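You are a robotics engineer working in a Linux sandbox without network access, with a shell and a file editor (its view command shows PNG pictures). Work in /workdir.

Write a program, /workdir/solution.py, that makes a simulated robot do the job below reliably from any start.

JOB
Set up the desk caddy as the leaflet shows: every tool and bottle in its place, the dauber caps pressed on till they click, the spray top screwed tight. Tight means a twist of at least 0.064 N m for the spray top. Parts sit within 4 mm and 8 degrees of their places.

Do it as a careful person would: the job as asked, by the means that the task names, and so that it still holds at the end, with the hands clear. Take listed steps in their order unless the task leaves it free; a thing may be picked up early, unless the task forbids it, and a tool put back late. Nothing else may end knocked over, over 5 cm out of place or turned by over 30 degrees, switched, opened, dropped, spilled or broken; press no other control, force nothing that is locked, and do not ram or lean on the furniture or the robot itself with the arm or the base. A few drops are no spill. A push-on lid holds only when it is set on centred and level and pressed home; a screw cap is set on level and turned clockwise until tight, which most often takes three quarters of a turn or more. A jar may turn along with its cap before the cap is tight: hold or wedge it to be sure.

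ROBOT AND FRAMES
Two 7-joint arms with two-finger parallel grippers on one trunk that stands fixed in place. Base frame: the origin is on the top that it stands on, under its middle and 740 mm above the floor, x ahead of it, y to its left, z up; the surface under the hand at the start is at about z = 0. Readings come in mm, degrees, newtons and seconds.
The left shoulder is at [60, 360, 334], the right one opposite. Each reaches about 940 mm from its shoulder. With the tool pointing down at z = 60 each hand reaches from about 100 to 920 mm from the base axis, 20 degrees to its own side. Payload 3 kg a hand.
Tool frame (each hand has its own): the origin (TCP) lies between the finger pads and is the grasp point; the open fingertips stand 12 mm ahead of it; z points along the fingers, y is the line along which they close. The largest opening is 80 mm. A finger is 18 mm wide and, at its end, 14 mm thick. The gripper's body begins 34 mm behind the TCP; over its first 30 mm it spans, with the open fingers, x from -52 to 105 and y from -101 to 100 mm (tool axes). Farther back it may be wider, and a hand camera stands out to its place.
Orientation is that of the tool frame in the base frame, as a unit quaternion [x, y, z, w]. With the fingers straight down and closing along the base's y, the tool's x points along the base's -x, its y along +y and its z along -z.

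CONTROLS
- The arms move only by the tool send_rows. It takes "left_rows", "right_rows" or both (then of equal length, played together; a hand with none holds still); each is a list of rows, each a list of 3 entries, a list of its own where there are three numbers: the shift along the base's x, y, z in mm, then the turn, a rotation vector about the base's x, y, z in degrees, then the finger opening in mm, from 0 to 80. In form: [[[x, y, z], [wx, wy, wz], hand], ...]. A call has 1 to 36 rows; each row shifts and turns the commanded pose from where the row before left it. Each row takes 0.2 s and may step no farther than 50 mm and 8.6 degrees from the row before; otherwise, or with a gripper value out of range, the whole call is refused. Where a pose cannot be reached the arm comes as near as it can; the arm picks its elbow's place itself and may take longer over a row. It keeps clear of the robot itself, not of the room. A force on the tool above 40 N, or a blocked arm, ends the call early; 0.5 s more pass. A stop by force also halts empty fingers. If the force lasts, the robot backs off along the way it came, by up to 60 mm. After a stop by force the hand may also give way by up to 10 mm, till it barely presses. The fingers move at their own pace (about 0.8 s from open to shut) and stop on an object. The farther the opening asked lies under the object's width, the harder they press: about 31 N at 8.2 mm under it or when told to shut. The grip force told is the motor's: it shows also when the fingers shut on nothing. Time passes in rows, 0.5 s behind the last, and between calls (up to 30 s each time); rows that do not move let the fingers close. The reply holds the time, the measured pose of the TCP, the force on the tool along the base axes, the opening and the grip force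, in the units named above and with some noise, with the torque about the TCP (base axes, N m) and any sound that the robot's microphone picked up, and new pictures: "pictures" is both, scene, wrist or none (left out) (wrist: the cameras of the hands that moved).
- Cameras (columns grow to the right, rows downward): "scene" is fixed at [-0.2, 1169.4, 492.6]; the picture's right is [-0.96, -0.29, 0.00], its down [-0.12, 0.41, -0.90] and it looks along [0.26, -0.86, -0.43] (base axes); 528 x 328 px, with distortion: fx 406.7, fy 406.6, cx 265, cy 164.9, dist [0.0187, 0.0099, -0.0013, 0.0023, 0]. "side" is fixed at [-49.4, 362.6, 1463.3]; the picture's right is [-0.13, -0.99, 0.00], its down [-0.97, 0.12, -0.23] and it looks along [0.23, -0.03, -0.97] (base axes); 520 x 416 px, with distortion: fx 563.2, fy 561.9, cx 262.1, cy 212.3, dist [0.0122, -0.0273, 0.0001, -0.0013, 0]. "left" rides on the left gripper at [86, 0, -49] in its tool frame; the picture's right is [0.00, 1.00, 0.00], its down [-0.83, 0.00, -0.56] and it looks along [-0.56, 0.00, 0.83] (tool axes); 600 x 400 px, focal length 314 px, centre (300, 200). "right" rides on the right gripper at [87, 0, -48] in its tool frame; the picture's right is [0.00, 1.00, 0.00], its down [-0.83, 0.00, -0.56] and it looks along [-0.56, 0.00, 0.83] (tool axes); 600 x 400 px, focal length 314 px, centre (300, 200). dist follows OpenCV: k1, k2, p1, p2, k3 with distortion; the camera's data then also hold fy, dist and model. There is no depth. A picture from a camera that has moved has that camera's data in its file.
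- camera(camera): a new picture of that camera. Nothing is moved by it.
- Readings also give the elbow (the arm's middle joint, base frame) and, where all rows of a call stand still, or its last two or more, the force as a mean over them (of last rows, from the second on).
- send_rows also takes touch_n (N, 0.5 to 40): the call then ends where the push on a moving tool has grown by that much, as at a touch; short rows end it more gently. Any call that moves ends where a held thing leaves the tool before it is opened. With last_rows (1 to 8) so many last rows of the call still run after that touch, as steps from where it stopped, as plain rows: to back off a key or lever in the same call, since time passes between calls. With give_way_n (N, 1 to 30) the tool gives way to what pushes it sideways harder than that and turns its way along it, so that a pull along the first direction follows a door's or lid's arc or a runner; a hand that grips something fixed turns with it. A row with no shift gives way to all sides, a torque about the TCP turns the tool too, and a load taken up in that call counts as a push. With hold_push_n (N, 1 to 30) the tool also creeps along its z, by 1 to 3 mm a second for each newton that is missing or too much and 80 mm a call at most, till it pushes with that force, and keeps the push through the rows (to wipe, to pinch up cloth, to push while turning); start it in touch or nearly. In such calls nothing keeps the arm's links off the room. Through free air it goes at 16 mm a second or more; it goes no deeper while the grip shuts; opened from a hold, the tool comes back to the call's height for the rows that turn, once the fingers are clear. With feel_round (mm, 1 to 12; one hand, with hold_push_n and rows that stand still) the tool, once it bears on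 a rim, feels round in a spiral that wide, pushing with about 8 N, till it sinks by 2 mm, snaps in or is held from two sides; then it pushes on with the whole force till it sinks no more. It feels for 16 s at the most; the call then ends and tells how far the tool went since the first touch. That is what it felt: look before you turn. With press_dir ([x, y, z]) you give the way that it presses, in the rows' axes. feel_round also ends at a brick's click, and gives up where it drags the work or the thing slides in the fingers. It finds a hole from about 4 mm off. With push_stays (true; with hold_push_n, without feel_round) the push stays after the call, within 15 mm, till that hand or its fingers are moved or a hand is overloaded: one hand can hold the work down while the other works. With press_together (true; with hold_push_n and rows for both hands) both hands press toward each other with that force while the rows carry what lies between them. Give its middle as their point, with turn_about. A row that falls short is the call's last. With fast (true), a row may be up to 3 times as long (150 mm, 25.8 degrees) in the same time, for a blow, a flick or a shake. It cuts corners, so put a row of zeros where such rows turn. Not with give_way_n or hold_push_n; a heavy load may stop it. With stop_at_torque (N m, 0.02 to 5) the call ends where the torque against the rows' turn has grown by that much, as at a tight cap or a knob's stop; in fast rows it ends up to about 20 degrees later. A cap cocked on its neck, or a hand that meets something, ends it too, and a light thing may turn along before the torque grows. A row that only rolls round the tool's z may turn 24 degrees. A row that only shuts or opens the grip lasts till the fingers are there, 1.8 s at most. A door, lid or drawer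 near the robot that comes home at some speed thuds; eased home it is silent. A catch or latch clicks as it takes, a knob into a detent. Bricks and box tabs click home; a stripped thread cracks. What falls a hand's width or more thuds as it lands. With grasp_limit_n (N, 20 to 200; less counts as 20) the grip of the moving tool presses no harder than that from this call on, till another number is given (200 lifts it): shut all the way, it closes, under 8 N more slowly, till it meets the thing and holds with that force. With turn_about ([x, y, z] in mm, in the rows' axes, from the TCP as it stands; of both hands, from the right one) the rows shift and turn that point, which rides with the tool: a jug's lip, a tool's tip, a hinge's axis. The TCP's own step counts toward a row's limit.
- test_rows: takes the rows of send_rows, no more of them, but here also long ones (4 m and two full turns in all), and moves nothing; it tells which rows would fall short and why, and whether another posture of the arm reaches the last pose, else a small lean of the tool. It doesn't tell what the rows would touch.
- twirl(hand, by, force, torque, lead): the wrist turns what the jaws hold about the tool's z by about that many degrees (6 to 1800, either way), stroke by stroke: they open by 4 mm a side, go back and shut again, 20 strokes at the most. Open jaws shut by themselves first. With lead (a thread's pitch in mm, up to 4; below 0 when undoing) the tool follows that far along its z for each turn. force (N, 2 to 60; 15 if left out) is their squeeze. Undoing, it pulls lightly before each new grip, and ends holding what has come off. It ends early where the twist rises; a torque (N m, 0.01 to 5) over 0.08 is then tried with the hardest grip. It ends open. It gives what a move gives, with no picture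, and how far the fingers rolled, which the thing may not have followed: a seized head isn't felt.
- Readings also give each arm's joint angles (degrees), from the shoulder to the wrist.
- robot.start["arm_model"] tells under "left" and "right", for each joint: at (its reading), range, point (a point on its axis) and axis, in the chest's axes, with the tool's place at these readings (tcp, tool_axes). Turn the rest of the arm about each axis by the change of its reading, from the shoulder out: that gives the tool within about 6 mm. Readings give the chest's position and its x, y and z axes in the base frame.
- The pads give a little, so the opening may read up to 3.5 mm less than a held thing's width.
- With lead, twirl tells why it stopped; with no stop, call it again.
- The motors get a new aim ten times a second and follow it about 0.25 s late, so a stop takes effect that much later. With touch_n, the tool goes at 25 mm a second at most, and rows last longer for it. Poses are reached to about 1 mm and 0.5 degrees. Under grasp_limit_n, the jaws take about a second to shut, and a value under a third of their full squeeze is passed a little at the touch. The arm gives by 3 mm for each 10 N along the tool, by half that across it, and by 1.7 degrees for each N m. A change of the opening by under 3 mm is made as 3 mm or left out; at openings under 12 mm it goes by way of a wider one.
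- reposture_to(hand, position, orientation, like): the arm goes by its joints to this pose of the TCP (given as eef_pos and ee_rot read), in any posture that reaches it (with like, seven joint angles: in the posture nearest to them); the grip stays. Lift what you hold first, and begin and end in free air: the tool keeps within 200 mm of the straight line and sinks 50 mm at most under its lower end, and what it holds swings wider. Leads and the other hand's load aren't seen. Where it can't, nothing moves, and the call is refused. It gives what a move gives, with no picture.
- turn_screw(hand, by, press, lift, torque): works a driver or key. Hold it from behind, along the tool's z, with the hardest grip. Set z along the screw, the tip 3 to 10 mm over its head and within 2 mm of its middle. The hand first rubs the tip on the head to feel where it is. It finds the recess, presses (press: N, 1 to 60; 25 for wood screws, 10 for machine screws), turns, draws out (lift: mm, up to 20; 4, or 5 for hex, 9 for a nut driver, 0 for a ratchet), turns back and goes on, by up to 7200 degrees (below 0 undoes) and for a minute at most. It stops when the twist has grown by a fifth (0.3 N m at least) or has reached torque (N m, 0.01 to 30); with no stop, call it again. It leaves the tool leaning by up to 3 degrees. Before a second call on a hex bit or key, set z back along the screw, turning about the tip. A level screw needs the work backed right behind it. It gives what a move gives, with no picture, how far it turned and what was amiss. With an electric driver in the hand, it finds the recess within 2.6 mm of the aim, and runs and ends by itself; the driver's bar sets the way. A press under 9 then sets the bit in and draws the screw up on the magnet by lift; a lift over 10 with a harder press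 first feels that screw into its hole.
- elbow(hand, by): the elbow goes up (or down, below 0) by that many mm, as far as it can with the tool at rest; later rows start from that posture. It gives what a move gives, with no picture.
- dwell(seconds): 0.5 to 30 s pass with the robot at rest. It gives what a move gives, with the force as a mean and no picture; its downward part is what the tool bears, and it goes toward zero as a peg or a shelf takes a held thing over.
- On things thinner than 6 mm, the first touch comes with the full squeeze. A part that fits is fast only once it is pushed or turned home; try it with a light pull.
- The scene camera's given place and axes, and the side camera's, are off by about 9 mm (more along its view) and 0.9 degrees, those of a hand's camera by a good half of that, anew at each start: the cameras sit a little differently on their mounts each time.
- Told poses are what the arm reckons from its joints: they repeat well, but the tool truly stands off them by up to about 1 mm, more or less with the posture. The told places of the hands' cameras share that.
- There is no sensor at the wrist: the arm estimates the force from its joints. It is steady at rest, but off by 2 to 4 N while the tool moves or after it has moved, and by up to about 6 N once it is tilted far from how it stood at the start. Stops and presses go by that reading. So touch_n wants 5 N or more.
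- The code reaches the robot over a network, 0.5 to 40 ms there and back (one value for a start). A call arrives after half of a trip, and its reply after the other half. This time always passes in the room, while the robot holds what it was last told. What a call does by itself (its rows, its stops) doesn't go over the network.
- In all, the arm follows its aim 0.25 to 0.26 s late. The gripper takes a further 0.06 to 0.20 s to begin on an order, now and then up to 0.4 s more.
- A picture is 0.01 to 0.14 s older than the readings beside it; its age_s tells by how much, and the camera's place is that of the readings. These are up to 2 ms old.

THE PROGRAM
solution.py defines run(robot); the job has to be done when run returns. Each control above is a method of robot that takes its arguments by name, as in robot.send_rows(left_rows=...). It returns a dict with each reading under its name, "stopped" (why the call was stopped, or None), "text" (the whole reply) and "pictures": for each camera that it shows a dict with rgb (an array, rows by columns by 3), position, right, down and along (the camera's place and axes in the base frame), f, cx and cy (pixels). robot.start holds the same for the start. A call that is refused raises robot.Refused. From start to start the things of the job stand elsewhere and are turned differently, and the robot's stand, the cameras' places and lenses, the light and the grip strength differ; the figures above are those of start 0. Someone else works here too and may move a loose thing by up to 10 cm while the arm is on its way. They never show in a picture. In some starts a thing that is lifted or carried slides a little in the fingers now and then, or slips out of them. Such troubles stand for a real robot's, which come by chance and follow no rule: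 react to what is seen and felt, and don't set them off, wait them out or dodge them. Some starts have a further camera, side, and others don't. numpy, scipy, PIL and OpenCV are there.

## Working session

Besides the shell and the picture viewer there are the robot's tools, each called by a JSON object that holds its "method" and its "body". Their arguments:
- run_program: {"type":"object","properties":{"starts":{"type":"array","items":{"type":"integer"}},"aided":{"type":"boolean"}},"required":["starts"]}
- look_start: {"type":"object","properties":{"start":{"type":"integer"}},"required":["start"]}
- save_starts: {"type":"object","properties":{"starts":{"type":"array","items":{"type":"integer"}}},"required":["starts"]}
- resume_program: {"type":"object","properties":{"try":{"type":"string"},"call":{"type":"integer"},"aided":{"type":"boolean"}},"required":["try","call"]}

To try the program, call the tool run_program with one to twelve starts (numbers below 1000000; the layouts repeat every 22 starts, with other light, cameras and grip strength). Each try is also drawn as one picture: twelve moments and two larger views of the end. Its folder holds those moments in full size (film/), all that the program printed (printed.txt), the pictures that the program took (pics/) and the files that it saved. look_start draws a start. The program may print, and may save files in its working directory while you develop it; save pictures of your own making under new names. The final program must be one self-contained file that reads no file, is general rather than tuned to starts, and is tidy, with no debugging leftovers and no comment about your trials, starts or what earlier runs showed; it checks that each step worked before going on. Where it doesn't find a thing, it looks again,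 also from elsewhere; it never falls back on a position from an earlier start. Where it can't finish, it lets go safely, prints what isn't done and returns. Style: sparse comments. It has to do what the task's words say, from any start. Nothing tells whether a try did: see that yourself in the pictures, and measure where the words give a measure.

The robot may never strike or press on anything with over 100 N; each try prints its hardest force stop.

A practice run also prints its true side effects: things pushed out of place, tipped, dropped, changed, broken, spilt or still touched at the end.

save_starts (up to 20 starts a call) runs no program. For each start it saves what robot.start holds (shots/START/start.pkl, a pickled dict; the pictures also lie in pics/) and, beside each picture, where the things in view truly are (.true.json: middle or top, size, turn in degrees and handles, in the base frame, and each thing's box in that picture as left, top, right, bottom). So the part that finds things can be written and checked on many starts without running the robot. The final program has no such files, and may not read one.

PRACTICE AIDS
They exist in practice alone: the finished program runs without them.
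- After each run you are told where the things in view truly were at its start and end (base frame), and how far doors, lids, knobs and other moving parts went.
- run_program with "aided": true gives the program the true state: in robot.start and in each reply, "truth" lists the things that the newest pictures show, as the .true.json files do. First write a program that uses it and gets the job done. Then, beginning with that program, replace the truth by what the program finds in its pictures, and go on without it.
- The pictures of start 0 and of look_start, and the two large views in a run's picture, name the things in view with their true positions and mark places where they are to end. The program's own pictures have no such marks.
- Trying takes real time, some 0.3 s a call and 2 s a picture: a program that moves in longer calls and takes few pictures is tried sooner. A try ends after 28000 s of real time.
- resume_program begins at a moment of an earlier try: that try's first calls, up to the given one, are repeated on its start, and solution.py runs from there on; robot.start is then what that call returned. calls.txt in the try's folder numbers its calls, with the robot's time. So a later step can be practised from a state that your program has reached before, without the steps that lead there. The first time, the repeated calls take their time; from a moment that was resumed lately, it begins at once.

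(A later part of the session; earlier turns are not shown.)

```bash
cd /workdir && cat src/10_kin.py src/20_shapes.py
```

```text
import copy
from collections import namedtuple
from contextlib import suppress
from functools import cache
from itertools import combinations, islice, product

import cv2
import numpy as np
from scipy import ndimage
from scipy.spatial.transform import Rotation

HANDS = ("left", "right")
UP = np.array([0.0, 0.0, 1.0])
DOWN = np.diag([-1.0, 1.0, -1.0])


# ---------------------------------------------------------------- geometry

def turn(axis, degrees):
    """Rotation about a unit axis; degrees may be an array."""
    k = np.cross(np.eye(3), np.asarray(axis, float))
    a = np.radians(degrees)[..., None, None]
    return np.eye(3) + np.sin(a) * k + (1 - np.cos(a)) * (k @ k)


def rx(degrees):
    return turn((1, 0, 0), degrees)


def ry(degrees):
    return turn((0, 1, 0), degrees)


def rz(degrees):
    return turn((0, 0, 1), degrees)


def rotvec(R):
    return Rotation.from_matrix(R).as_rotvec(degrees=True)


def rotmat(v):
    return Rotation.from_rotvec(v, degrees=True).as_matrix()


def norm(v):
    return np.linalg.norm(v, axis=-1)


def unit(v):
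    return v / np.maximum(norm(v), 1e-9)[..., None]


def aligned(a, b):
    """The smallest rotation that turns one direction into another."""
    return Rotation.align_vectors([b], [a])[0].as_matrix()


def wrap(degrees):
    return (degrees + 180) % 360 - 180


def heading(v):
    return np.degrees(np.arctan2(v[1], v[0]))


class Pose:
    def __init__(self, p=(0, 0, 0), R=np.eye(3)):
        self.p, self.R = np.array(p, float), np.array(R, float)

    def __matmul__(self, other):
        return Pose(self.p + self.R @ other.p, self.R @ other.R)

    def __call__(self, points):
        return np.asarray(points, float) @ self.R.T + self.p

    def inv(self):
        return Pose(-self.p @ self.R, self.R.T)

    def shifted(self, by):
        return Pose(self.p + by, self.R)

    def raised(self, by):
        return self.shifted(UP * by)

    def at_height(self, z):
        return self.raised(z - self.p[2])

    def nudged(self, x):
        """Shifted by x[:3] and turned by x[3:], both in its own axes."""
        return self @ Pose(x[:3], rotmat(x[3:6]))

    def towards(self, other, share):
        return Pose(self.p + share * (other.p - self.p), rotmat(share * rotvec(other.R @ self.R.T)) @ self.R)

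    def tilt(self):
        return np.degrees(np.arccos(np.clip(self.R[2, 2], -1, 1)))


def flat_pose(x, y, z=0.0, yaw=0.0):
    return Pose((x, y, z), rz(yaw))


def tool_axes(yaw, lean=0.0):
    """Fingers down, camera looking towards yaw; a positive lean moves the wrist that way."""
    return rz(yaw) @ ry(lean) @ DOWN


def twist(R):
    """The part of a rotation that goes about z, in degrees."""
    return np.degrees(np.arctan2(R[..., 1, 0] - R[..., 0, 1], R[..., 0, 0] + R[..., 1, 1]))


def steps_between(a, b, mm=45.0, degrees=8.0):
    return max(1, int(np.ceil(max(norm(b.p - a.p) / mm, norm(rotvec(b.R @ a.R.T)) / degrees))))


# ---------------------------------------------------------------- arm model

# link, centre with all joints at zero (from the shoulder), radius
LINK_BALLS = np.array([
    (0, 0, 0, -290, 85), (0, -85, 0, -290, 85), (0, 0, 0, -210, 65), (1, 0, 0, -140, 62),
    (1, 0, -35, -70, 62), (1, 0, -68, 0, 65), (2, 0, 68, 0, 65), (2, 0, 35, 70, 62), (2, 0, 0, 140, 60),
    (3, 0, 0, 215, 58), (3, 40, 30, 275, 56), (3, 82, 55, 316, 58), (4, 82, -55, 316, 58),
    (4, 35, -30, 365, 56), (4, 0, 0, 420, 58), (5, 0, 0, 475, 56), (5, 0, 50, 535, 42), (5, 0, 80, 590, 34),
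    (5, 0, 85, 645, 36), (5, 0, 78, 700, 52), (6, 0, 0, 700, 54), (6, -50, 0, 690, 48), (6, -88, 0, 680, 48),
    (7, -88, 0, 745, 46), (7, -88, 0, 780, 46)], float)
# centre in the tool's frame, radius
HAND_BALLS = np.array([(0, 0, -10, 28), (0, 70, -70, 40), (0, -70, -70, 40), (0, 25, -70, 40), (0, -25, -70, 40),
                       (90, 0, -66, 28), (50, 0, -80, 24), (-35, 0, -64, 24)], float)
BALL_LINKS = np.r_[LINK_BALLS[:, 0], [7] * len(HAND_BALLS)].astype(int)
BALL_RADII = np.r_[LINK_BALLS[:, 4], HAND_BALLS[:, 3]]
IN_HAND = np.arange(len(BALL_RADII)) >= len(LINK_BALLS)


class Chain:
    """Kinematics of one arm; every method takes a batch of postures."""

    def __init__(self, model, chest):
        point, axis = np.array(model["point"], float), unit(np.array(model["axis"], float))
        tcp = np.array(model["tcp"], float)
        for j, angle in enumerate(model["at"]):
            R, c = turn(axis[j], -angle), point[j].copy()
            point[j:], axis[j:], tcp = (point[j:] - c) @ R.T + c, axis[j:] @ R.T, R @ (tcp - c) + c
        self.point, self.axis, self.tcp = point + chest, np.round(axis), tcp + chest
        self.low, self.high = np.array(model["range"], float).T
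        self.shoulder = self.point[0]
        self.centres = np.vstack([LINK_BALLS[:, 1:4] + self.shoulder, HAND_BALLS[:, :3] + self.tcp])

    def links(self, q):
        R, t = [np.tile(np.eye(3), (len(q), 1, 1))], [np.zeros((len(q), 3))]
        for j in range(7):
            pivot = R[-1] @ self.point[j] + t[-1]
            R.append(R[-1] @ turn(self.axis[j], q[:, j]))
            t.append(pivot - R[-1] @ self.point[j])
        return np.stack(R, 1), np.stack(t, 1)

    def tool(self, q):
        R, t = self.links(q)
        return R[:, 7] @ self.tcp + t[:, 7], R[:, 7]

    def balls(self, q):
        R, t = self.links(q)
        return (R[:, BALL_LINKS] @ self.centres[..., None])[..., 0] + t[:, BALL_LINKS]

    def solve(self, q, p, R, rounds):
        """Least-motion steps to the poses, as the robot's own controller makes them."""
        for _ in range(rounds):
            Rs, ts = self.links(q)
            tcp = Rs[:, 7] @ self.tcp + ts[:, 7]
            axes = np.einsum("nkij,kj->nki", Rs[:, :7], self.axis)
            pivots = np.einsum("nkij,kj->nki", Rs[:, :7], self.point) + ts[:, :7]
            J = np.concatenate([np.cross(axes, tcp[:, None] - pivots) / 1000, axes], 2)
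            miss = np.c_[(p - tcp) / 1000, np.radians(rotvec(R @ Rs[:, 7].transpose(0, 2, 1)))]
            gain = np.linalg.solve(J.transpose(0, 2, 1) @ J + 2e-4 * np.eye(6), miss[..., None])
            step = np.degrees(J @ gain)[..., 0]
            q = np.clip(q + step / np.maximum(1, abs(step).max(1) / 20)[:, None], self.low, self.high)
        tcp, axes = self.tool(q)
        return q, (norm(p - tcp) < 1.5) & (norm(rotvec(R @ axes.transpose(0, 2, 1))) < 0.7)

    def postures(self, p, R, swivels=(0, -25, 25, -55, 55, -90, 90)):
        """Several postures for each pose, shaped (poses, swivels, 7), and which of them reach it."""
        p, R = np.repeat(p, len(swivels), 0), np.repeat(R, len(swivels), 0)
        swivel = np.tile(swivels, len(p) // len(swivels))
        sense = self.axis[0, 2]
        wrist = p - 150 * R[:, :, 2] - self.shoulder
        bearing = np.degrees(np.arctan2(wrist[:, 1], wrist[:, 0]))
        far = np.clip((norm(wrist) - 300) / 500, 0, 1)
        q = np.c_[sense * bearing - 0.8 * swivel, -15 + 70 * far, swivel, 160 - 100 * far,
                  0 * far, 35 + 35 * far, 0 * far]
        roll = sense * twist(self.tool(q)[1].transpose(0, 2, 1) @ R)
        middle = (self.low[6] + self.high[6]) / 2
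        q[:, 6] = middle + wrap(roll - middle)
        q, ok = self.solve(q, p, R, 16)
        return q.reshape(-1, len(swivels), 7), ok.reshape(-1, len(swivels))

    def slack(self, q):
        return np.minimum(q - self.low, self.high - q).min(-1)
# ---------------------------------------------------------------- shapes

# mean, then the lower triangle of the spread, of (log red/green, log blue/green, log brightness) over the table's
COLOURS = {
    "table": (0.00, 0.00, -0.10, 0.028, 0.008, 0.021, 0.018, 0.038, 0.280),
    "blue": (0.02, 0.16, 0.43, 0.023, 0.000, 0.022, 0.043, 0.016, 0.148),
    "shade": (-0.02, 0.19, -0.26, 0.056, -0.015, 0.022, 0.289, -0.042, 0.261),
    "wood": (0.37, -0.22, -0.07, 0.049, -0.043, 0.049, 0.039, 0.161, 0.315),
    "white": (0.18, 0.12, 0.56, 0.024, 0.004, 0.028, 0.058, 0.055, 0.123),
    "black": (0.16, 0.06, -1.10, 0.076, 0.021, 0.049, 0.041, 0.032, 0.367),
    "teal": (-0.52, 0.06, -0.52, 0.242, -0.001, 0.031, 0.152, 0.113, 0.179),
    "pink": (0.66, 0.22, -0.17, 0.083, 0.034, 0.029, 0.003, 0.114, 0.186),
    "navy": (0.05, 0.74, -1.12, 0.122, 0.053, 0.185, 0.220, -0.087, 0.208),
    "lilac": (0.32, 0.36, -0.06, 0.048, 0.065, 0.058, -0.060, -0.225, 0.326),
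    "slate": (0.16, 0.30, -0.33, 0.063, 0.012, 0.026, 0.012, 0.056, 0.142),
    "red": (0.58, 0.09, 0.02, 0.225, 0.018, 0.026, -0.166, 0.115, 0.209),
    "pale": (0.26, 0.04, -0.03, 0.033, 0.001, 0.025, 0.027, 0.093, 0.190),
    "rose": (0.34, 0.08, 0.16, 0.039, 0.003, 0.026, -0.025, 0.097, 0.206),
    "steel": (0.21, 0.03, 0.22, 0.043, -0.003, 0.042, 0.049, 0.213, 0.202),
    "cream": (0.25, -0.17, 0.43, 0.056, -0.038, 0.038, -0.028, 0.019, 0.151),
    "mint": (-0.22, -0.05, 0.11, 0.048, 0.011, 0.025, 0.036, 0.108, 0.157),
    "denim": (0.08, 0.27, -0.17, 0.044, -0.023, 0.039, -0.007, 0.035, 0.184),
    "card": (0.22, 0.04, 0.34, 0.035, -0.014, 0.038, 0.001, 0.057, 0.167),
    "frost": (0.14, 0.08, 0.07, 0.033, 0.018, 0.020, 0.078, 0.038, 0.116),
    "tan": (0.16, -0.06, -0.55, 0.074, -0.014, 0.036, -0.030, 0.134, 0.240),
    "mirror": (0.01, -0.03, -0.30, 0.040, 0.003, 0.037, 0.003, 0.080, 0.135),
    "hair": (0.16, 0.06, -0.98, 0.103, 0.038, 0.036, -0.210, 0.135, 0.527),
    "chrome": (0.20, 0.01, -0.03, 0.052, -0.031, 0.062, 0.029, 0.089, 0.238),
    "ivory": (0.20, 0.01, 0.53, 0.041, -0.035, 0.042, 0.002, 0.031, 0.141),
    "glaze": (0.16, 0.06, -0.15, 0.070, 0.017, 0.037, 0.082, 0.066, 0.240),
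    "bore": (0.23, 0.05, -0.25, 0.027, -0.002, 0.024, -0.050, 0.211, 0.309),
}
COLOUR = {name: k for k, name in enumerate([*COLOURS, "any"])}
RAGGED = [COLOUR[name] for name in ("red", "hair")]


def spread_along(counts):
    """Owner of each of sum(counts) samples, and its share of the way along that owner."""
    owner = np.repeat(np.arange(len(counts)), counts)
    return owner, (np.arange(len(owner)) - np.repeat(np.cumsum(counts) - counts, counts) + 0.5) / counts[owner]


class Part:
    """A solid swept along its z from rows of (half width, height, colour from there on); round if it has no depth."""

    def __init__(self, rows, depth=None, corner=0.3, at=Pose(), hollow=False):
        self.half, self.z = np.array([row[:2] for row in rows], float).T
        self.depth, self.at, self.hollow = depth, at, hollow
        if not hollow:
            rows = [(0, rows[0][1], rows[0][2]), *rows, (0, rows[-1][1], rows[-1][2])]
        else:
            rows = [(0, rows[0][1], rows[0][2]), *rows, (rows[-1][0] + 0.2, *rows[-1][1:])]
        half, z = np.array([row[:2] for row in rows], float).T[..., None]
        if depth is None:
            a = np.radians(np.arange(0, 360, 9))
            x, y, facing = half * np.cos(a), half * np.sin(a), a + np.radians(4.5)
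        else:
            arc = np.linspace(0, 90, 6) if corner > 1 else np.array([45.0])
            a = np.radians(np.concatenate([arc + quarter for quarter in (0, 90, 180, 270)]))
            side = np.repeat([(1, 1), (-1, 1), (-1, -1), (1, -1)], len(arc), 0).T
            r = np.minimum(half, corner if corner > 1 else 0)
            x, y = side[0] * (half - r) + r * np.cos(a), side[1] * (depth - r) + r * np.sin(a)
            facing = a + (np.roll(a, -1) - a) % (2 * np.pi) / 2
        corners = np.dstack([x, y, z + 0 * x])
        out = np.c_[np.cos(facing), np.sin(facing), 0 * facing]
        rise, flare = np.diff(z, axis=0), (np.diff(corners, axis=0) * out).sum(2)
        flare = np.where(rise == 0, np.diff(half, axis=0), flare)
        normals = unit(out * rise[..., None] - UP * flare[..., None]) * (-1 if hollow else 1)
        self.corners, self.normals = at(corners), normals @ at.R.T
        self.colours = np.array([COLOUR[row[2]] for row in rows[:-1]])[:, None] + np.zeros(len(facing), int)

    def placed(self, pose):
        part = copy.copy(self)
        part.at, part.corners, part.normals = pose @ self.at, pose(self.corners), self.normals @ pose.R.T
        return part

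    def holds(self, points, margin=0.0):
        x, y, z = np.moveaxis(self.at.inv()(points), -1, 0)
        half = np.interp(z, self.z, self.half) + margin
        across = np.hypot(x, y) < half if self.depth is None else (abs(x) < half) & (abs(y) < self.depth + margin)
        return across & (z > self.z[0] - margin) & (z < self.z[-1] + margin + 1.1 * self.hollow)

    def faces(self, step):
        """Points over the surface, with normals, colours and the area that each stands for."""
        after = np.roll(self.corners, -1, 1)
        a, b, c, d = (v.reshape(-1, 3) for v in (self.corners[:-1], after[:-1], self.corners[1:], after[1:]))
        wide = np.maximum(1, np.ceil(np.maximum(norm(b - a), norm(d - c)) / step)).astype(int)
        tall = np.maximum(1, np.ceil(np.maximum(norm(c - a), norm(d - b)) / step)).astype(int)
        quad, u = spread_along(wide)
        low, high = (a[quad] + u[:, None] * (b - a)[quad]), (c[quad] + u[:, None] * (d - c)[quad])
        strip, v = spread_along(tall[quad])
        quad = quad[strip]
        area = norm(np.cross(d - a, c - b)) / (2 * wide * tall)
        return (low[strip] + v[:, None] * (high - low)[strip], self.normals.reshape(-1, 3)[quad],
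                self.colours.ravel()[quad], area[quad])

    def edges(self, step, rng):
        """Points along the mesh's edges, with their direction and the normals and colours on both sides."""
        V, N, C = self.corners, self.normals, self.colours
        middle = (V[:-1] + V[1:] + np.roll(V[:-1] + V[1:], -1, 1)) / 4
        rings = V[1:-1], np.roll(V, -1, 1)[1:-1], N[:-1], N[1:], middle[1:] - middle[:-1]
        seams = V[:-1], V[1:], np.roll(N, 1, 1), N, middle - np.roll(middle, 1, 1)
        a, b, n1, n2, across = (np.vstack([p.reshape(-1, 3), q.reshape(-1, 3)]) for p, q in zip(rings, seams))
        c1, c2 = np.r_[C[:-1].ravel(), C.ravel()], np.r_[C[1:].ravel(), C.ravel()]
        bulging = ((n2 - n1) * across).sum(1) > 1e-6
        k, share = spread_along((norm(b - a) / step + rng.random(len(a))).astype(int) * (bulging | (c1 != c2)))
        return a[k] + share[:, None] * (b - a)[k], unit(b - a)[k], n1[k], n2[k], c1[k], c2[k], bulging[k]


def hole(x, y, rows, **shape):
    return Part(rows, at=Pose((x, y, 0)), hollow=True, **shape)


def block(half_x, half_y, low, high, colour, x=0.0, y=0.0, **shape):
    return Part([(half_x, low, colour), (half_x, high, colour)], half_y, at=Pose((x, y, 0)), **shape)


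class Shape:
    """A thing's form and colours. rests: the tilts about its x at which it can stand or lie."""

    def __init__(self, *parts, rests=(0,), order=0, grain=None):
        rng = np.random.default_rng(0)
        self.parts, self.rests, self.order = parts, rests, order
        self.corners = np.vstack([part.corners.reshape(-1, 3) for part in parts])
        self.size = np.ptp(self.corners, axis=0)
        self.grain = grain or float(np.clip(np.sort(self.size)[1] / 5, 3, 14))
        self.height = self.corners[:, 2].max()
        self.centre = UP * self.height / 2
        self.reach = norm(self.corners - self.centre).max()
        P, N, C, area = (np.concatenate(v) for v in zip(*(part.faces(1.6) for part in parts)))
        bare = ~self.holds(P + 0.3 * N) & self.holds(P - 0.3 * N, 0.2)
        self.points = P[bare]
        k = rng.choice(len(P), 400, p=area * bare / (area * bare).sum())
        self.skin = P[k], N[k], C[k]
        self.colour = np.bincount(C[k], 1.05 + N[k, 2]).argmax()
        step = np.clip(self.reach / 40, 1.5, 5)
        edges = [np.concatenate(v) for v in zip(*(part.edges(step, rng) for part in parts))]
        P, _, n1, n2, c1, c2, bulging = edges
        out = unit(n1 + n2)
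        bare = ~self.holds(P + 0.6 * out) & self.holds(P - 0.6 * out, 0.3)
        self.edges = [v[bare & ~np.isin(c1, RAGGED) & ~np.isin(c2, RAGGED)] for v in edges]
        halo = P + out * np.clip(self.reach / 15, 3, 8)
        share = bare * bulging * ~self.holds(halo, 2) * (0.3 + norm(n1 - n2))
        k = rng.choice(len(P), 400, p=share / share.sum())
        self.halo = halo[k], n1[k], n2[k], c1[k]

    def holds(self, points, margin=0.0):
        solid = np.any([part.holds(points, margin) for part in self.parts if not part.hollow], 0)
        return solid & ~np.any([part.holds(points, -margin) for part in self.parts if part.hollow], 0)

    def resting(self, tilt, floor=0.0):
        """Its pose at that tilt on a level floor, with its centre over the origin."""
        R = rx(tilt)
        return Pose((*-(R @ self.centre)[:2], floor - (self.corners @ R[2]).min()), R)


def dauber_shape(body):
    return Shape(Part([(15, 0, "glaze"), (17, 2, "glaze"), (17, 8, body), (17, 53.6, "glaze"), (17, 57, body),
                       (17, 63, body), (13.2, 65, body), (13.2, 71.5, body), (12, 72, "slate"), (11.5, 74, "slate"),
                       (8.4, 78, "slate")]), rests=(0, 90))


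def rod(start, end, radius, colour):
    along = np.subtract(end, start)
    return Part([(radius, 0, colour), (radius, norm(along), colour)], at=Pose(start, aligned(UP, unit(along))))


def well(x, y, radius):
    return hole(x, y, [(radius, FLOOR, "shade"), (radius, 29, "blue")])


def slot(x, y, half_x, half_y):
    return hole(x, y, [(half_x, FLOOR, "shade"), (half_x, 29, "blue")], depth=half_y)


# The leaflet's plan of the caddy: x runs towards the bottles, y to the back.
FLOOR = 6.0
WELLS = {"black dauber": (16, 42, 17.9), "teal dauber": (66, 42, 17.9), "pink dauber": (116, 42, 17.9),
         "spritz bottle": (16, -40, 17.9), "mister": (66, -40, 11.9), "scrubber": (116, -40, 16.4),
         "dome brush": (-108, -43, 20), "cup": (-91, 36, 30)}
SLOTS = {"divider": (-20, 0, 1.7, 55.4), "ruler": (-52, -60, 11.4, 1.8), "creaser": (-52, -24, 9.3, 2.8)}
CUP_HOLES = {"glue pen": (7.55, -13.05, 6.4), "detail brush": (-15.05, 0, 5.6), "mop brush": (7.55, 13.05, 7.1)}
HANDLE = [(-28, 0, 67), (-43, 0, 67), (-49, 0, 61), (-49, 0, 44), (-43, 0, 38), (-28, 0, 37)]

SHAPES = {
    "caddy": Shape(block(145.9, 77.9, 0, 29.7, "blue", corner=8),
                   *(well(*w) for w in WELLS.values()), *(slot(*s) for s in SLOTS.values()), order=1),
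    "leaflet": Shape(Part([(210, 0, "any"), (210, 300, "any")], 1), rests=(-30,), order=1),
    "pedestal": Shape(Part([(72, 0, "white"), (70, 100, "white"), (60, 145, "white"), (62, 400, "white")]),
                      block(80, 94, 0, 22, "white", -75), block(75, 72, 0, 100, "white", -75)),
    "mast": Shape(Part([(50, 0, "black"), (50, 50, "black"), (40, 50, "black"), (40, 90, "black")]),
                  block(68, 27, 88, 107, "black", 3), rod((-20, 0, 100), (-190, 0, 800), 24, "black")),
    "holder": Shape(block(68.5, 19.5, 0, 20, "wood", corner=4), order=2),
    "rack": Shape(*(block(108, 5, 0, 14, "wood", y=y) for y in (-45, 45)),
                  *(block(5, 45, 0, 6, "wood", x=x) for x in (-93, 93)),
                  *(block(2, 6, 14, 20, "wood", x + dx, y) for x in (-88, 0, 90) for dx in (-12, 12) for y in (-45, 45)),
                  order=2),
    "divider": Shape(Part([(54.8, 0, "card"), (54.8, 25, "card"), (69, 25, "card"), (72, 27, "card"), (72, 70, "card"),
                           (69, 77, "card"), (62, 80, "card")], 1.5), rests=(0, 90), order=2),
    "black dauber": dauber_shape("black"),
    "teal dauber": dauber_shape("teal"),
    "pink dauber": dauber_shape("pink"),
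    "cap": Shape(Part([(16, 0, "frost"), (16.1, 17.6, "white"), (14.2, 19, "white")]), rests=(0, 90)),
    "spritz bottle": Shape(Part([(14.8, 0, "navy"), (16.8, 2, "navy"), (16.8, 54, "navy"), (15.2, 60.8, "navy"),
                                 (7.2, 67, "navy"), (7.1, 78.7, "navy")]), rests=(0, 90)),
    "mister": Shape(Part([(9.3, 0, "glaze"), (11, 2, "glaze"), (11, 8, "lilac"), (11, 56, "glaze"), (11, 61, "lilac"),
                          (11, 79, "lilac"), (8.3, 82, "lilac")]), rests=(0, 90)),
    "scrubber": Shape(Part([(13.8, 0, "pale"), (15.6, 2, "pale"), (15.6, 43, "red"), (17, 52, "red"), (15, 59, "red"),
                            (8, 62, "red")]), rests=(0, 90)),
    "spray top": Shape(Part([(11.2, 0, "black"), (11.2, 14.6, "black"), (9.5, 16, "black"), (7.3, 16, "black"),
                             (6.7, 33, "black"), (5.5, 34, "black")]), rests=(105, 0)),
    "dome brush": Shape(Part([(17.8, 0, "tan"), (18, 23, "mirror"), (22.3, 23, "mirror"), (26.1, 29, "mirror"),
                              (25.3, 40, "steel"), (22.8, 46, "steel"), (17, 52, "steel"), (9, 56, "steel"),
                              (2, 57, "steel")]), rests=(0, 72)),
    "cup": Shape(Part([(26, 0, "rose"), (28.5, 3, "rose"), (29.3, 7.5, "glaze"), (29.4, 26.7, "rose"),
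                       (28.7, 70, "rose"), (27.5, 78.3, "rose")]),
                 hole(0, 0, [(25.7, 70, "white"), (25.8, 70, "rose"), (25.8, 78.2, "rose")]),
                 *(hole(x, y, [(r, 12, "bore"), (r, 70, "white")]) for x, y, r in CUP_HOLES.values()),
                 *(rod(a, b, 3.6, "rose") for a, b in zip(HANDLE, HANDLE[1:])), rests=(0, 90, -90), order=1),
    "glue pen": Shape(Part([(3, 0, "mint"), (5.6, 3, "mint"), (5.6, 86, "white"), (5.6, 120, "white"),
                            (4, 122, "white")]), rests=(90,)),
    "detail brush": Shape(Part([(3, 0, "denim"), (4.8, 3, "denim"), (4.6, 110, "chrome"), (3.5, 130, "hair"),
                                (1, 145, "hair")]), rests=(90,)),
    "mop brush": Shape(Part([(4, 0, "black"), (6, 3, "black"), (6, 112.7, "chrome"), (6.5, 130, "hair"), (11.5, 150, "hair"),
                             (8, 164, "hair")]), rests=(90,)),
    "ruler": Shape(Part([(9, 0, "cream"), (11, 2, "cream"), (11, 148, "cream"), (9, 150, "cream")], 1.5),
                   rests=(90,), order=2),
    "creaser": Shape(Part([(7, 0, "ivory"), (9, 2, "ivory"), (9, 100, "ivory"), (6, 116, "ivory"), (1, 130, "ivory")], 2.5),
                     rests=(90,), order=2),
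}

# How things lie on their stands before the job.
STANDS = {
    "rack": {name: Pose((x, -65, z), rx(-90)) for name, x, z in (
        ("mop brush", 91, 20), ("ruler", 46, 15.5), ("glue pen", 1, 19.6), ("creaser", -42, 16.5),
        ("detail brush", -87, 18.8))},
    "holder": {"divider": Pose((0, 0, 4))},
}
LOADED = {stand: Shape(*SHAPES[stand].parts, *(part.placed(pose) for name, pose in load.items()
                                               for part in SHAPES[name].parts), order=1, grain=6)
          for stand, load in STANDS.items()}

# Where everything belongs, in the leaflet's order, and how deep it goes in there.
Seat = namedtuple("Seat", "host place depth")
DAUBERS = ("black dauber", "teal dauber", "pink dauber")
CAPS = ("first cap", "second cap", "third cap")


def in_caddy(*names):
    return {name: Seat("caddy", flat_pose(*{**WELLS, **SLOTS}[name][:2], FLOOR, 90 * (name == "divider")), 24)
            for name in names}


SEATS = {
    **in_caddy("divider", *DAUBERS),
    **{cap: Seat(dauber, Pose((0, 0, 65.5)), 13) for cap, dauber in zip(CAPS, DAUBERS)},
    **in_caddy("spritz bottle", "mister", "scrubber"),
    "spray top": Seat("spritz bottle", Pose((0, 0, 73.5)), 6),
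    **in_caddy("dome brush", "cup"),
    **{name: Seat("cup", Pose((x, y, 12)), 66) for name, (x, y, _) in CUP_HOLES.items()},
    **in_caddy("creaser", "ruler"),
}
```

```bash
cd /workdir && cat src/30_vision.py
```

```text
# ---------------------------------------------------------------- vision

TABLE_RGB = np.array([111.0, 136.0, 120.0])
LEVELS = 40
BLIND = LEVELS ** 3
DICE = np.random.default_rng(1)


def tints(rgb):
    level = np.log((rgb + 8) / (TABLE_RGB + 8))
    return np.stack([level[..., 0] - level[..., 1], level[..., 2] - level[..., 1], level.mean(-1)], -1)


def colour_table():
    """For each quantised colour, how much more it looks like each of COLOURS than like the table or anything."""
    steps = 400 * ((np.arange(LEVELS) + 0.5) / LEVELS) ** 2
    seen = tints(np.stack(np.meshgrid(steps, steps, steps, indexing="ij"), -1).reshape(-1, 3))
    like = []
    for model in COLOURS.values():
        spread = np.zeros((3, 3))
        spread[np.tril_indices(3)] = model[3:]
        off = np.linalg.solve(spread, (seen - model[:3]).T)
        like.append((1 + (off ** 2).sum(0) / 8) ** -5.5 / np.linalg.det(spread))
    like = np.array(like).T
    odds = like / (like + like[:, :1] * (np.arange(len(COLOURS)) > 0) + 12)
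    odds[:, 0] = like[:, 0] / (like[:, 0] + 12)
    odds = np.c_[odds, 1 - odds[:, 0]]
    return np.vstack([odds, 0 * odds[:1]]).astype(np.float32)


LIKENESS = colour_table()


class Camera:
    def __init__(self):
        self.error, self.table = Pose(), TABLE_RGB

    def balance(self, rgb):
        pixels = cv2.resize(rgb, None, fx=0.2, fy=0.2, interpolation=cv2.INTER_AREA).reshape(-1, 3).astype(float)
        tint, table = tints(pixels), self.table
        for within in (0.14, 0.07, 0.05):
            green = (norm(tint[:, :2] - tints(table)[:2]) < within) & (abs(tint[:, 2]) < 0.9)
            if green.mean() < 0.04:
                break
            table = np.percentile(pixels[green], 60, axis=0)
        else:
            self.table = table
        return rgb * (TABLE_RGB / self.table).astype(np.float32)


class View:
    def __init__(self, picture, camera, screens=()):
        rgb, self.camera = np.ascontiguousarray(picture["rgb"]), camera
        self.f, self.middle = picture["f"], np.array([picture["cx"], picture["cy"]]) - 0.5
        if "dist" in picture:
            K = np.array([[self.f, 0, self.middle[0]], [0, picture["fy"], self.middle[1]], [0, 0, 1]])
            rgb = cv2.undistort(rgb, K, np.asarray(picture["dist"], float))
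        axes = np.array([picture["right"], picture["down"], picture["along"]], float).T
        self.told = Pose(picture["position"], Rotation.from_matrix(axes).as_matrix())
        self.rgb = rgb
        level = np.sqrt(cv2.GaussianBlur(camera.balance(rgb), (0, 0), 0.7) / 400)
        self.code = (np.minimum(level * LEVELS, LEVELS - 1).astype(int) @ [LEVELS ** 2, LEVELS, 1]).astype(np.uint16)
        self.code[[0, -1]] = self.code[:, [0, -1]] = BLIND
        self.code = self.without(*screens).code

    def without(self, *screens):
        """The same view, blind wherever one of these clouds of points shows."""
        view = copy.copy(self)
        view.code = self.code.copy()
        for points in screens:
            uv, depth = self.project(points)
            if (depth > 5).any():
                hull = cv2.convexHull(uv[depth > 5].astype(np.int32))
                cv2.fillConvexPoly(view.code, hull, BLIND)
                cv2.polylines(view.code, [hull], True, BLIND, 9)
        return view

    @property
    def pose(self):
        return self.told @ self.camera.error

    def flatten(self, local):
        depth = local[..., 2]
        return local[..., :2] * (self.f / np.maximum(depth, 1e-3))[..., None] + self.middle, depth

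    def project(self, points):
        return self.flatten(self.pose.inv()(points))

    def sample(self, image, uv):
        rows, columns = image.shape
        return image[np.clip(uv[..., 1] + 0.5, 0, rows - 1).astype(int),
                     np.clip(uv[..., 0] + 0.5, 0, columns - 1).astype(int)]

    def codes(self, uv):
        return self.sample(self.code, uv)


def match(shape, p, R, views, count=160):
    """How well poses fit the pictures: the right colours within the outline, and not around it."""
    P, N, C = (v[:count] for v in shape.skin)
    H, n1, n2, tint = (v[:count] for v in shape.halo)
    total, weight = np.zeros(len(p)), np.zeros(len(p))
    for view in views:
        camera = view.pose
        uv, depth = view.project(p + R @ shape.centre)
        slack = shape.reach * view.f / np.maximum(depth, 1)
        k = np.flatnonzero((depth > 10) & (abs(uv - view.middle) < view.middle + slack[:, None]).all(1))
        axes = (R[k].transpose(0, 2, 1) @ camera.R).astype(np.float32)
        origin = ((p[k] - camera.p) @ camera.R).astype(np.float32)[:, None]
        eye = np.einsum("nji,nj->ni", R[k], camera.p - p[k])
        far = norm(eye - shape.centre)[:, None]

        def share(points, heed, *colours):
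            code = view.codes(view.flatten(points.astype(np.float32) @ axes + origin)[0])
            shown, like = heed * (code != BLIND), np.max([LIKENESS[code, c] for c in colours], 0)
            return (like * shown).sum(1) / (shown.sum(1) + 1e-6), shown.sum(1) / (heed.sum(1) + 1e-6)

        inside, shown = share(P, np.maximum(eye @ N.T - (N * P).sum(1), 0) / far, C)
        limb = (eye @ n1.T - (n1 * H).sum(1) + 3) * (eye @ n2.T - (n2 * H).sum(1) + 3) < 0.06 * far ** 2
        around, _ = share(H, limb, tint, shape.colour)
        heed = shown ** 2 * (300 / np.maximum(far[:, 0], 150))
        total[k] += heed * (inside - 0.7 * around)
        weight[k] += heed
    return total / (weight + 0.1)


def shake(pose, frame, x):
    """Copies of a pose, each shifted and turned by a row of x in the axes of frame."""
    turns = frame.R @ rotmat(x[:, 3:]) @ frame.R.T
    return frame.p + x[:, :3] @ frame.R.T + turns @ (pose.p - frame.p), turns @ pose.R


def polish(shape, pose, views, sigma, frame=None, rounds=5, count=120):
    frame = frame or Pose(pose(shape.centre))
    best, sigma = np.zeros(6), np.asarray(sigma, float)
    for level in 0.62 ** np.arange(rounds):
        x = best + level * sigma * DICE.normal(size=(count, 6)) * (np.arange(count) > 0)[:, None]
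        score = match(shape, *shake(pose, frame, x), views)
        score -= 0.004 * ((x / np.maximum(sigma, 1e-6)) ** 2).sum(1)
        best = x[np.argsort(-score)[:3 if level > 0.3 else 8]].mean(0)
    p, R = shake(pose, frame, best[None])
    return Pose(p[0], R[0]), match(shape, p, R, views, 400)[0]


def search(shape, views, low, high, rests, allowed, keep=3):
    """The best allowed places for a shape within a rectangle, as (score, pose); rests are poses over the origin."""
    step = shape.grain
    grid = np.mgrid[low[0]:high[0]:step, low[1]:high[1]:step, 0:1].reshape(3, -1).T
    grid = grid[allowed(grid)]
    P, _, C = shape.skin
    found = []
    for rest in rests:
        anchor = P[norm(P - shape.centre).argmin()] if not shape.holds(shape.centre) else shape.centre
        alike = LIKENESS[:, np.flatnonzero(np.bincount(C) > 20)].max(1)
        codes = np.array([view.codes(view.project(grid + rest(anchor) * UP)[0]) for view in views])
        evidence = alike[codes].sum(0) / ((codes != BLIND).sum(0) + 0.3)
        cells = np.argsort(-evidence)[:1500]
        cells = grid[cells[evidence[cells] > 0.3]]
        span = norm((rest(shape.corners) - rest(anchor))[:, :2]).max()
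        turning = shape.order > 0 or 1 < rest.tilt() < 179
        yaws = np.arange(0, 360, np.clip(np.degrees(2 * step / span), 5, 30)) if turning else np.zeros(1)
        R = np.tile(rz(yaws), (len(cells), 1, 1))
        p = np.repeat(cells, len(yaws), 0) + R @ (rest.p - rest(anchor) * (1, 1, 0))
        R = R @ rest.R
        for count, left in ((30, 4000), (80, 400), (160, 300)):
            if len(p) > left or count == 160:
                score = np.concatenate([match(shape, p[i:i + 8000], R[i:i + 8000], views, count)
                                        for i in range(0, max(len(p), 1), 8000)])
                k = np.argsort(-score)[:left]
                p, R = p[k], R[k]
        sigma = (step, step, 0, 0, 0, np.degrees(1.5 * step / span) * turning)
        for _ in range(keep):
            if len(p):
                pose, score = polish(shape, Pose(p[0], R[0]), views, sigma, rounds=4, count=60)
                found.append((score, pose))
                other = norm(p + R @ shape.centre - pose(shape.centre)) > 0.6 * np.sort(shape.size)[1] + 5
                other |= turning & ((R * pose.R).sum((1, 2)) < 1.5)
                other[0] = False
                p, R = p[other], R[other]
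    return sorted(found, key=lambda f: -f[0])


def outline(shape, pose, view, hidden=None):
    """The edges of a shape that a view shows: points, their outward image normals, and the colours on both sides."""
    P, T, n1, n2, c1, c2, bulging = shape.edges
    ray = unit(pose.inv()(view.pose.p) - P)
    f1, f2 = (n1 * ray).sum(1), (n2 * ray).sum(1)
    limb = bulging & (f1 * f2 < 0)
    crease = (np.minimum(f1, f2) > 0.15) & ((c1 != c2) | ((n1 * n2).sum(1) < 0.6))
    k = np.flatnonzero((limb | crease) & (abs((T * ray).sum(1)) < 0.97))
    path = P[k, None] + ray[k, None] * np.geomspace(1.5, 2 * shape.reach, 14)[:, None]
    k = k[~shape.holds(path, -0.25).any(1)]
    if hidden:
        k = k[~hidden(pose(P[k]), view.pose.p)]
    P, T, ray, n1, n2, limb = P[k], T[k], ray[k], n1[k], n2[k], limb[k]
    across = unit(np.cross(T, ray))
    away = np.where(limb[:, None], n1 + n2, (n2 - n1) * np.where(bulging[k], 1, -1)[:, None])
    flat = norm(away) < 1e-3
    away[flat] = UP
    across *= np.where((across * away).sum(1) < 0, -1, 1)[:, None]
    first = ~limb | (f1[k] > 0)
    inner = np.where(first, c1[k], c2[k])
    outer = np.where(limb, np.where(first, c2[k], c1[k]), c2[k])
    outer[limb & (outer != COLOUR["shade"])] = -1
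    uv = view.project(pose(P))[0]
    along = unit(view.project(pose(P + 0.1 * T))[0] - uv)
    normal = along[:, ::-1] * (-1, 1)
    normal *= np.sign(((view.project(pose(P + 0.1 * across))[0] - uv) * normal).sum(1))[:, None]
    shown = (view.codes(uv + 4 * normal) != BLIND) & (view.codes(uv - 4 * normal) != BLIND)
    return pose(P)[shown], normal[shown], inner[shown], outer[shown]


def find_edges(view, uv, normal, inner, outer, reach):
    """Offset along each normal to the likeliest edge within reach pixels, and its clarity."""
    s = np.arange(-np.ceil(reach) - 3, np.ceil(reach) + 3.1, 0.5)
    line = uv[:, None] + s[:, None] * normal[:, None]
    profile = 0
    for side in (-1.2, 0, 1.2):
        at = (line + side * normal[:, None, ::-1] * (-1, 1)).astype(np.float32)
        profile = profile + cv2.remap(view.rgb, at[..., 0], at[..., 1], cv2.INTER_LINEAR).astype(np.float32) / 3
    profile = ndimage.gaussian_filter1d(profile, 1.2, axis=1)
    slope = profile[:, 7:-5] - profile[:, 5:-7]
    slope = norm(slope - 0.6 * slope.mean(2, keepdims=True)) / np.sqrt(profile[:, 6:-6].mean(2) + 30)
    code = view.codes(line)
    own = LIKENESS[code, inner[:, None]]
    beyond = np.where((outer >= 0)[:, None], LIKENESS[code, outer[:, None]], 1 - own)
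    clarity = slope / (slope + 0.6) * (0.3 + 0.7 * own[:, 1:-11]) * (0.3 + 0.7 * beyond[:, 11:-1])
    s = s[6:-6]
    peak = np.zeros_like(slope, bool)
    peak[:, 1:-1] = (slope[:, 1:-1] >= slope[:, :-2]) & (slope[:, 1:-1] > slope[:, 2:]) & (slope[:, 1:-1] > 0.2)
    k = np.clip((peak * clarity * np.exp(-0.7 * (s / reach) ** 2)).argmax(1), 1, len(s) - 2)
    i = np.arange(len(k))
    before, top, after = slope[i, k - 1], slope[i, k], slope[i, k + 1]
    return s[k] + 0.25 * (before - after) / np.minimum(before - 2 * top + after, -1e-6), (peak * clarity)[i, k]


def fit(shape, pose, views, sigma, frame=None, hidden=None, slack=2.5, cameras=()):
    """Pose that lays the shape's edges on those in the pictures, and the share of them that it finds there.

    sigma: how far it may be off, along and about the axes of frame; slack: the first error allowed for, in mm.
    The mounting errors of the given cameras are fitted along with it."""
    frame = frame or Pose(pose(shape.centre))
    local = frame.inv() @ pose
    prior = 1 / np.maximum(np.r_[sigma, np.tile([4, 4, 10, 0.5, 0.5, 0.5], len(cameras))], 1e-4) ** 2
    x = np.concatenate([np.zeros(6), *([*c.error.p, *rotvec(c.error.R)] for c in cameras)])
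    support = 0.0
    for level in np.geomspace(slack, 0.4, 3 + int(slack > 1.6) + int(slack > 5)):
        A, b, w, reaches = [], [], [], []
        for view in views:
            P, normal, inner, outer = outline(shape, pose, view, hidden)
            if len(P) < 6:
                continue
            uv, depth = view.project(P)
            reach = max(2.0, level * view.f / np.median(depth) + 1)
            offset, clarity = find_edges(view, uv, normal, inner, outer, reach)
            g = np.c_[normal * view.f, -(normal * (uv - view.middle)).sum(1)] / depth[:, None]
            pull = g @ view.pose.R.T @ frame.R
            rows = [pull, np.radians(np.cross((P - frame.p) @ frame.R - x[:3], pull))]
            for camera in cameras:
                rows += [v * (camera is view.camera) for v in (-g, -np.radians(np.cross(view.pose.inv()(P), g)))]
            A.append(np.hstack(rows))
            b.append(offset)
            w.append(clarity)
            reaches.append(np.full(len(P), reach))
        if not A:
            break
        A, b, w, reaches = (np.concatenate(v) for v in (A, b, w, reaches))
        step = np.zeros(len(x))
        for share in (0.8, 0.5, 0.35, 0.3, 0.3):
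            heed = 0.6 * w / (1 + ((b - A @ step) / (share * reaches)) ** 2) ** 2
            step = np.linalg.solve(A.T @ (heed[:, None] * A) + np.diag(prior), A.T @ (heed * b) - prior * x)
        x += step
        pose = frame.nudged(x) @ local
        for k, camera in enumerate(cameras):
            camera.error = Pose().nudged(x[6 + 6 * k:])
        support = np.mean((abs(b - A @ step) < 1.2) & (w > 0.08))
    return pose, support
```

```bash
cd /workdir && cat src/40_world.py
```

```text
# ---------------------------------------------------------------- world

CELL, COARSE = 2.0, 5
GRID_LOW, GRID_SIZE = np.array([-400.0, -1100.0]), np.array([650, 1100])
DESK = np.array([-40.0, -850.0]), np.array([720.0, 900.0])


def cells(points):
    return tuple(np.moveaxis(np.clip((points[..., :2] - GRID_LOW) / CELL, 0, GRID_SIZE - 1).astype(int), -1, 0))


def widen(heights, mm):
    n = int(round(mm / CELL))
    square = int(round(0.41 * n))
    heights = cv2.dilate(heights, np.ones((2 * square + 1,) * 2, np.uint8))
    return cv2.dilate(heights, cv2.getStructuringElement(cv2.MORPH_CROSS, (3, 3)), iterations=n - square)


def stamp(heights, points):
    np.maximum.at(heights, cells(points), points[:, 2].astype(np.float32))


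class Relief:
    """The height of whatever stands on the desk. What is clear of it stays clear when it is lifted."""

    def __init__(self, heights):
        self.widened = {0: heights}

    def height(self, points, margin=0):
        if margin not in self.widened:
            self.widened[margin] = widen(self.widened[0], margin)
        return self.widened[margin][cells(points)]

    def hides(self, points, eye):
        path = points[:, None] + unit(eye - points)[:, None] * np.arange(3, 200, 2.5)[:, None]
        nearer = norm(path - points[:, None]) < norm(eye - points)[:, None]
        return (nearer & (path[..., 2] < self.height(path) - 1.5)).any(1)


class Thing:
    def __init__(self, name):
        self.name, self.kind = name, "cap" if name in CAPS else name
        self.shape = SHAPES[self.kind]
        self.pose = self.host = self.last_place = None
        self.fast = False

    @property
    def centre(self):
        return self.pose(self.shape.centre)

    @property
    def seated(self):
        return self.host is not None and self.name in SEATS and self.host.name == SEATS[self.name].host


class World:
    def __init__(self, shoulders):
        self.things = {name: Thing(name) for name in ("caddy", "leaflet", *STANDS, *SEATS)}
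        self.wall = 630.0
        self.robot = np.zeros(GRID_SIZE, np.float32)
        stamp(self.robot, SHAPES["mast"].points)
        for shoulder in shoulders:
            stamp(self.robot, SHAPES["pedestal"].points + shoulder * (1, 1, 0))
        self.clutter = np.full(GRID_SIZE, 280, np.float32)
        self.bulk = np.zeros(GRID_SIZE, bool)

    def __getitem__(self, name):
        return self.things[name]

    def riders(self, host):
        direct = [thing for thing in self.things.values() if thing.host is host]
        return direct + [rider for thing in direct for rider in self.riders(thing)]

    def move(self, thing, pose):
        """Gives a thing a new pose; whatever stands in it goes along."""
        for rider in self.riders(thing):
            rider.pose = pose @ thing.pose.inv() @ rider.pose
        thing.pose = pose

    def lose(self, thing, near):
        for lost in (*self.riders(thing), thing):
            lost.pose, lost.host, lost.last_place = None, None, near

    def seat(self, thing):
        """Where a thing belongs, once its host is in place too."""
        host = self[SEATS[thing.name].host]
        return (self.seat(host) if host.name in SEATS and not host.seated else host.pose) @ SEATS[thing.name].place

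    def relief(self, *without, clutter=True, as_seated=()):
        heights = self.robot.copy()
        if clutter:
            heights = np.maximum(heights, self.clutter)
            heights[int((self.wall - GRID_LOW[0]) / CELL):] = 2000
        for thing in self.things.values():
            if thing in as_seated:
                stamp(heights, self.seat(thing)(thing.shape.points))
            elif thing.pose is not None and thing not in without:
                stamp(heights, thing.pose(thing.shape.points))
        return Relief(heights)

    def map_clutter(self, views):
        """Outlines, from the bare desk that shows around it, all that is neither desk nor a known thing."""
        step, levels = CELL * COARSE, np.arange(0, 290, 20.0)
        size = GRID_SIZE // COARSE
        floor = np.dstack([*np.meshgrid(*(GRID_LOW[k] + step * (np.arange(size[k]) + 0.5) for k in (0, 1)), indexing="ij"),
                           np.zeros(size)])
        voxels = floor[:, :, None] + levels[:, None] * UP
        free = np.zeros(voxels.shape[:3], bool)
        for view in views:
            bare = cv2.erode((LIKENESS[view.code, 0] > 0.5).astype(np.uint8), np.ones((3, 3), np.uint8))
            uv, depth = view.project(voxels)
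            free |= (view.sample(bare, uv) > 0) & (depth > 0)
        known = self.relief(clutter=False).height(floor, 16) > 0
        strange = cv2.morphologyEx((~free[..., 0] & ~known).astype(np.uint8), cv2.MORPH_OPEN, np.ones((2, 2), np.uint8),
                                   anchor=(0, 0))
        strange[floor[..., 0] < DESK[0][0]] = 0
        heights = strange * np.minimum(np.cumprod(~free, 2).sum(2) * 20 + 10, 280)
        bulk = cv2.morphologyEx(strange, cv2.MORPH_OPEN, np.ones((9, 9), np.uint8))
        self.clutter, bulk = (np.kron(v, np.ones((COARSE, COARSE))).astype(np.float32) for v in (heights, bulk))
        self.clutter, self.bulk = widen(self.clutter, 6), widen(bulk, 8) > 0

    def explain_clutter(self, thing):
        """Takes a thing that has been found out of the clutter."""
        footprint = np.zeros(GRID_SIZE, np.float32)
        footprint[cells(thing.pose(thing.shape.points))] = 1
        self.clutter[(widen(footprint, 40) > 0) & ~self.bulk] = 0

    def likeness(self, thing, pose, views, relief):
        """How far the thing's colours show where it would be seen, and how much of it would be seen."""
        P, N, C = thing.shape.skin
        total = weight = 0.0
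        for view in views:
            eye = view.pose.p
            ray = unit(pose.inv()(eye) - P)
            uv, depth = view.project(pose(P))
            code = view.codes(uv)
            k = np.flatnonzero(((ray * N).sum(1) > 0.2) & (code != BLIND) & (depth > 10))
            path = P[k, None] + ray[k, None] * np.geomspace(2, 2 * thing.shape.reach, 10)[:, None]
            k = k[~thing.shape.holds(path).any(1) & ~relief.hides(pose(P[k]), eye)]
            total, weight = total + LIKENESS[code[k], C[k]].sum(), weight + len(k)
        return total / max(weight, 1), weight / len(P)

    def settle(self, thing, pose, views, relief, slack=3.0):
        """Fits a thing that rests on a level floor; gives its pose and how sure it is."""
        turning = thing.shape.order > 0 or pose.tilt() > 20
        sigma = (slack, slack, 0.3, 0.1, 0.1, 60 * slack / thing.shape.reach * turning)
        pose, support = fit(thing.shape, pose, views, sigma, hidden=relief.hides, slack=slack)
        return pose, support * self.likeness(thing, pose, views, relief)[0]

    def find(self, thing, views, area=DESK, rests=None, shape=None):
        """The likeliest place of a thing that nothing else is known to take up, and how sure it is."""
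        shape = shape or thing.shape
        relief = self.relief(thing, *self.riders(thing), clutter=False)
        rests = rests or [shape.resting(shape.rests[0])]
        floor = max(rest(shape.corners)[:, 2].min() for rest in rests)

        def allowed(points):
            borne = (relief.height(points) < floor + 4) & (relief.height(points, 20) > floor - 4)
            return borne & ~(self.bulk[cells(points)] & (shape.reach < 150))

        best = None, 0.0
        for score, pose in search(shape, views, *area, rests, allowed)[:4]:
            skin = pose(shape.skin[0])
            if np.mean(skin[:, 2] < relief.height(skin) - 3) < 0.15 and score > 0.15:
                model = copy.copy(thing)
                model.shape = shape
                pose, sure = self.settle(model, pose, views, relief, max(4.0, shape.reach / 12))
                if np.sqrt(sure * score) > best[1]:
                    best = pose, np.sqrt(sure * score)
        return best
```

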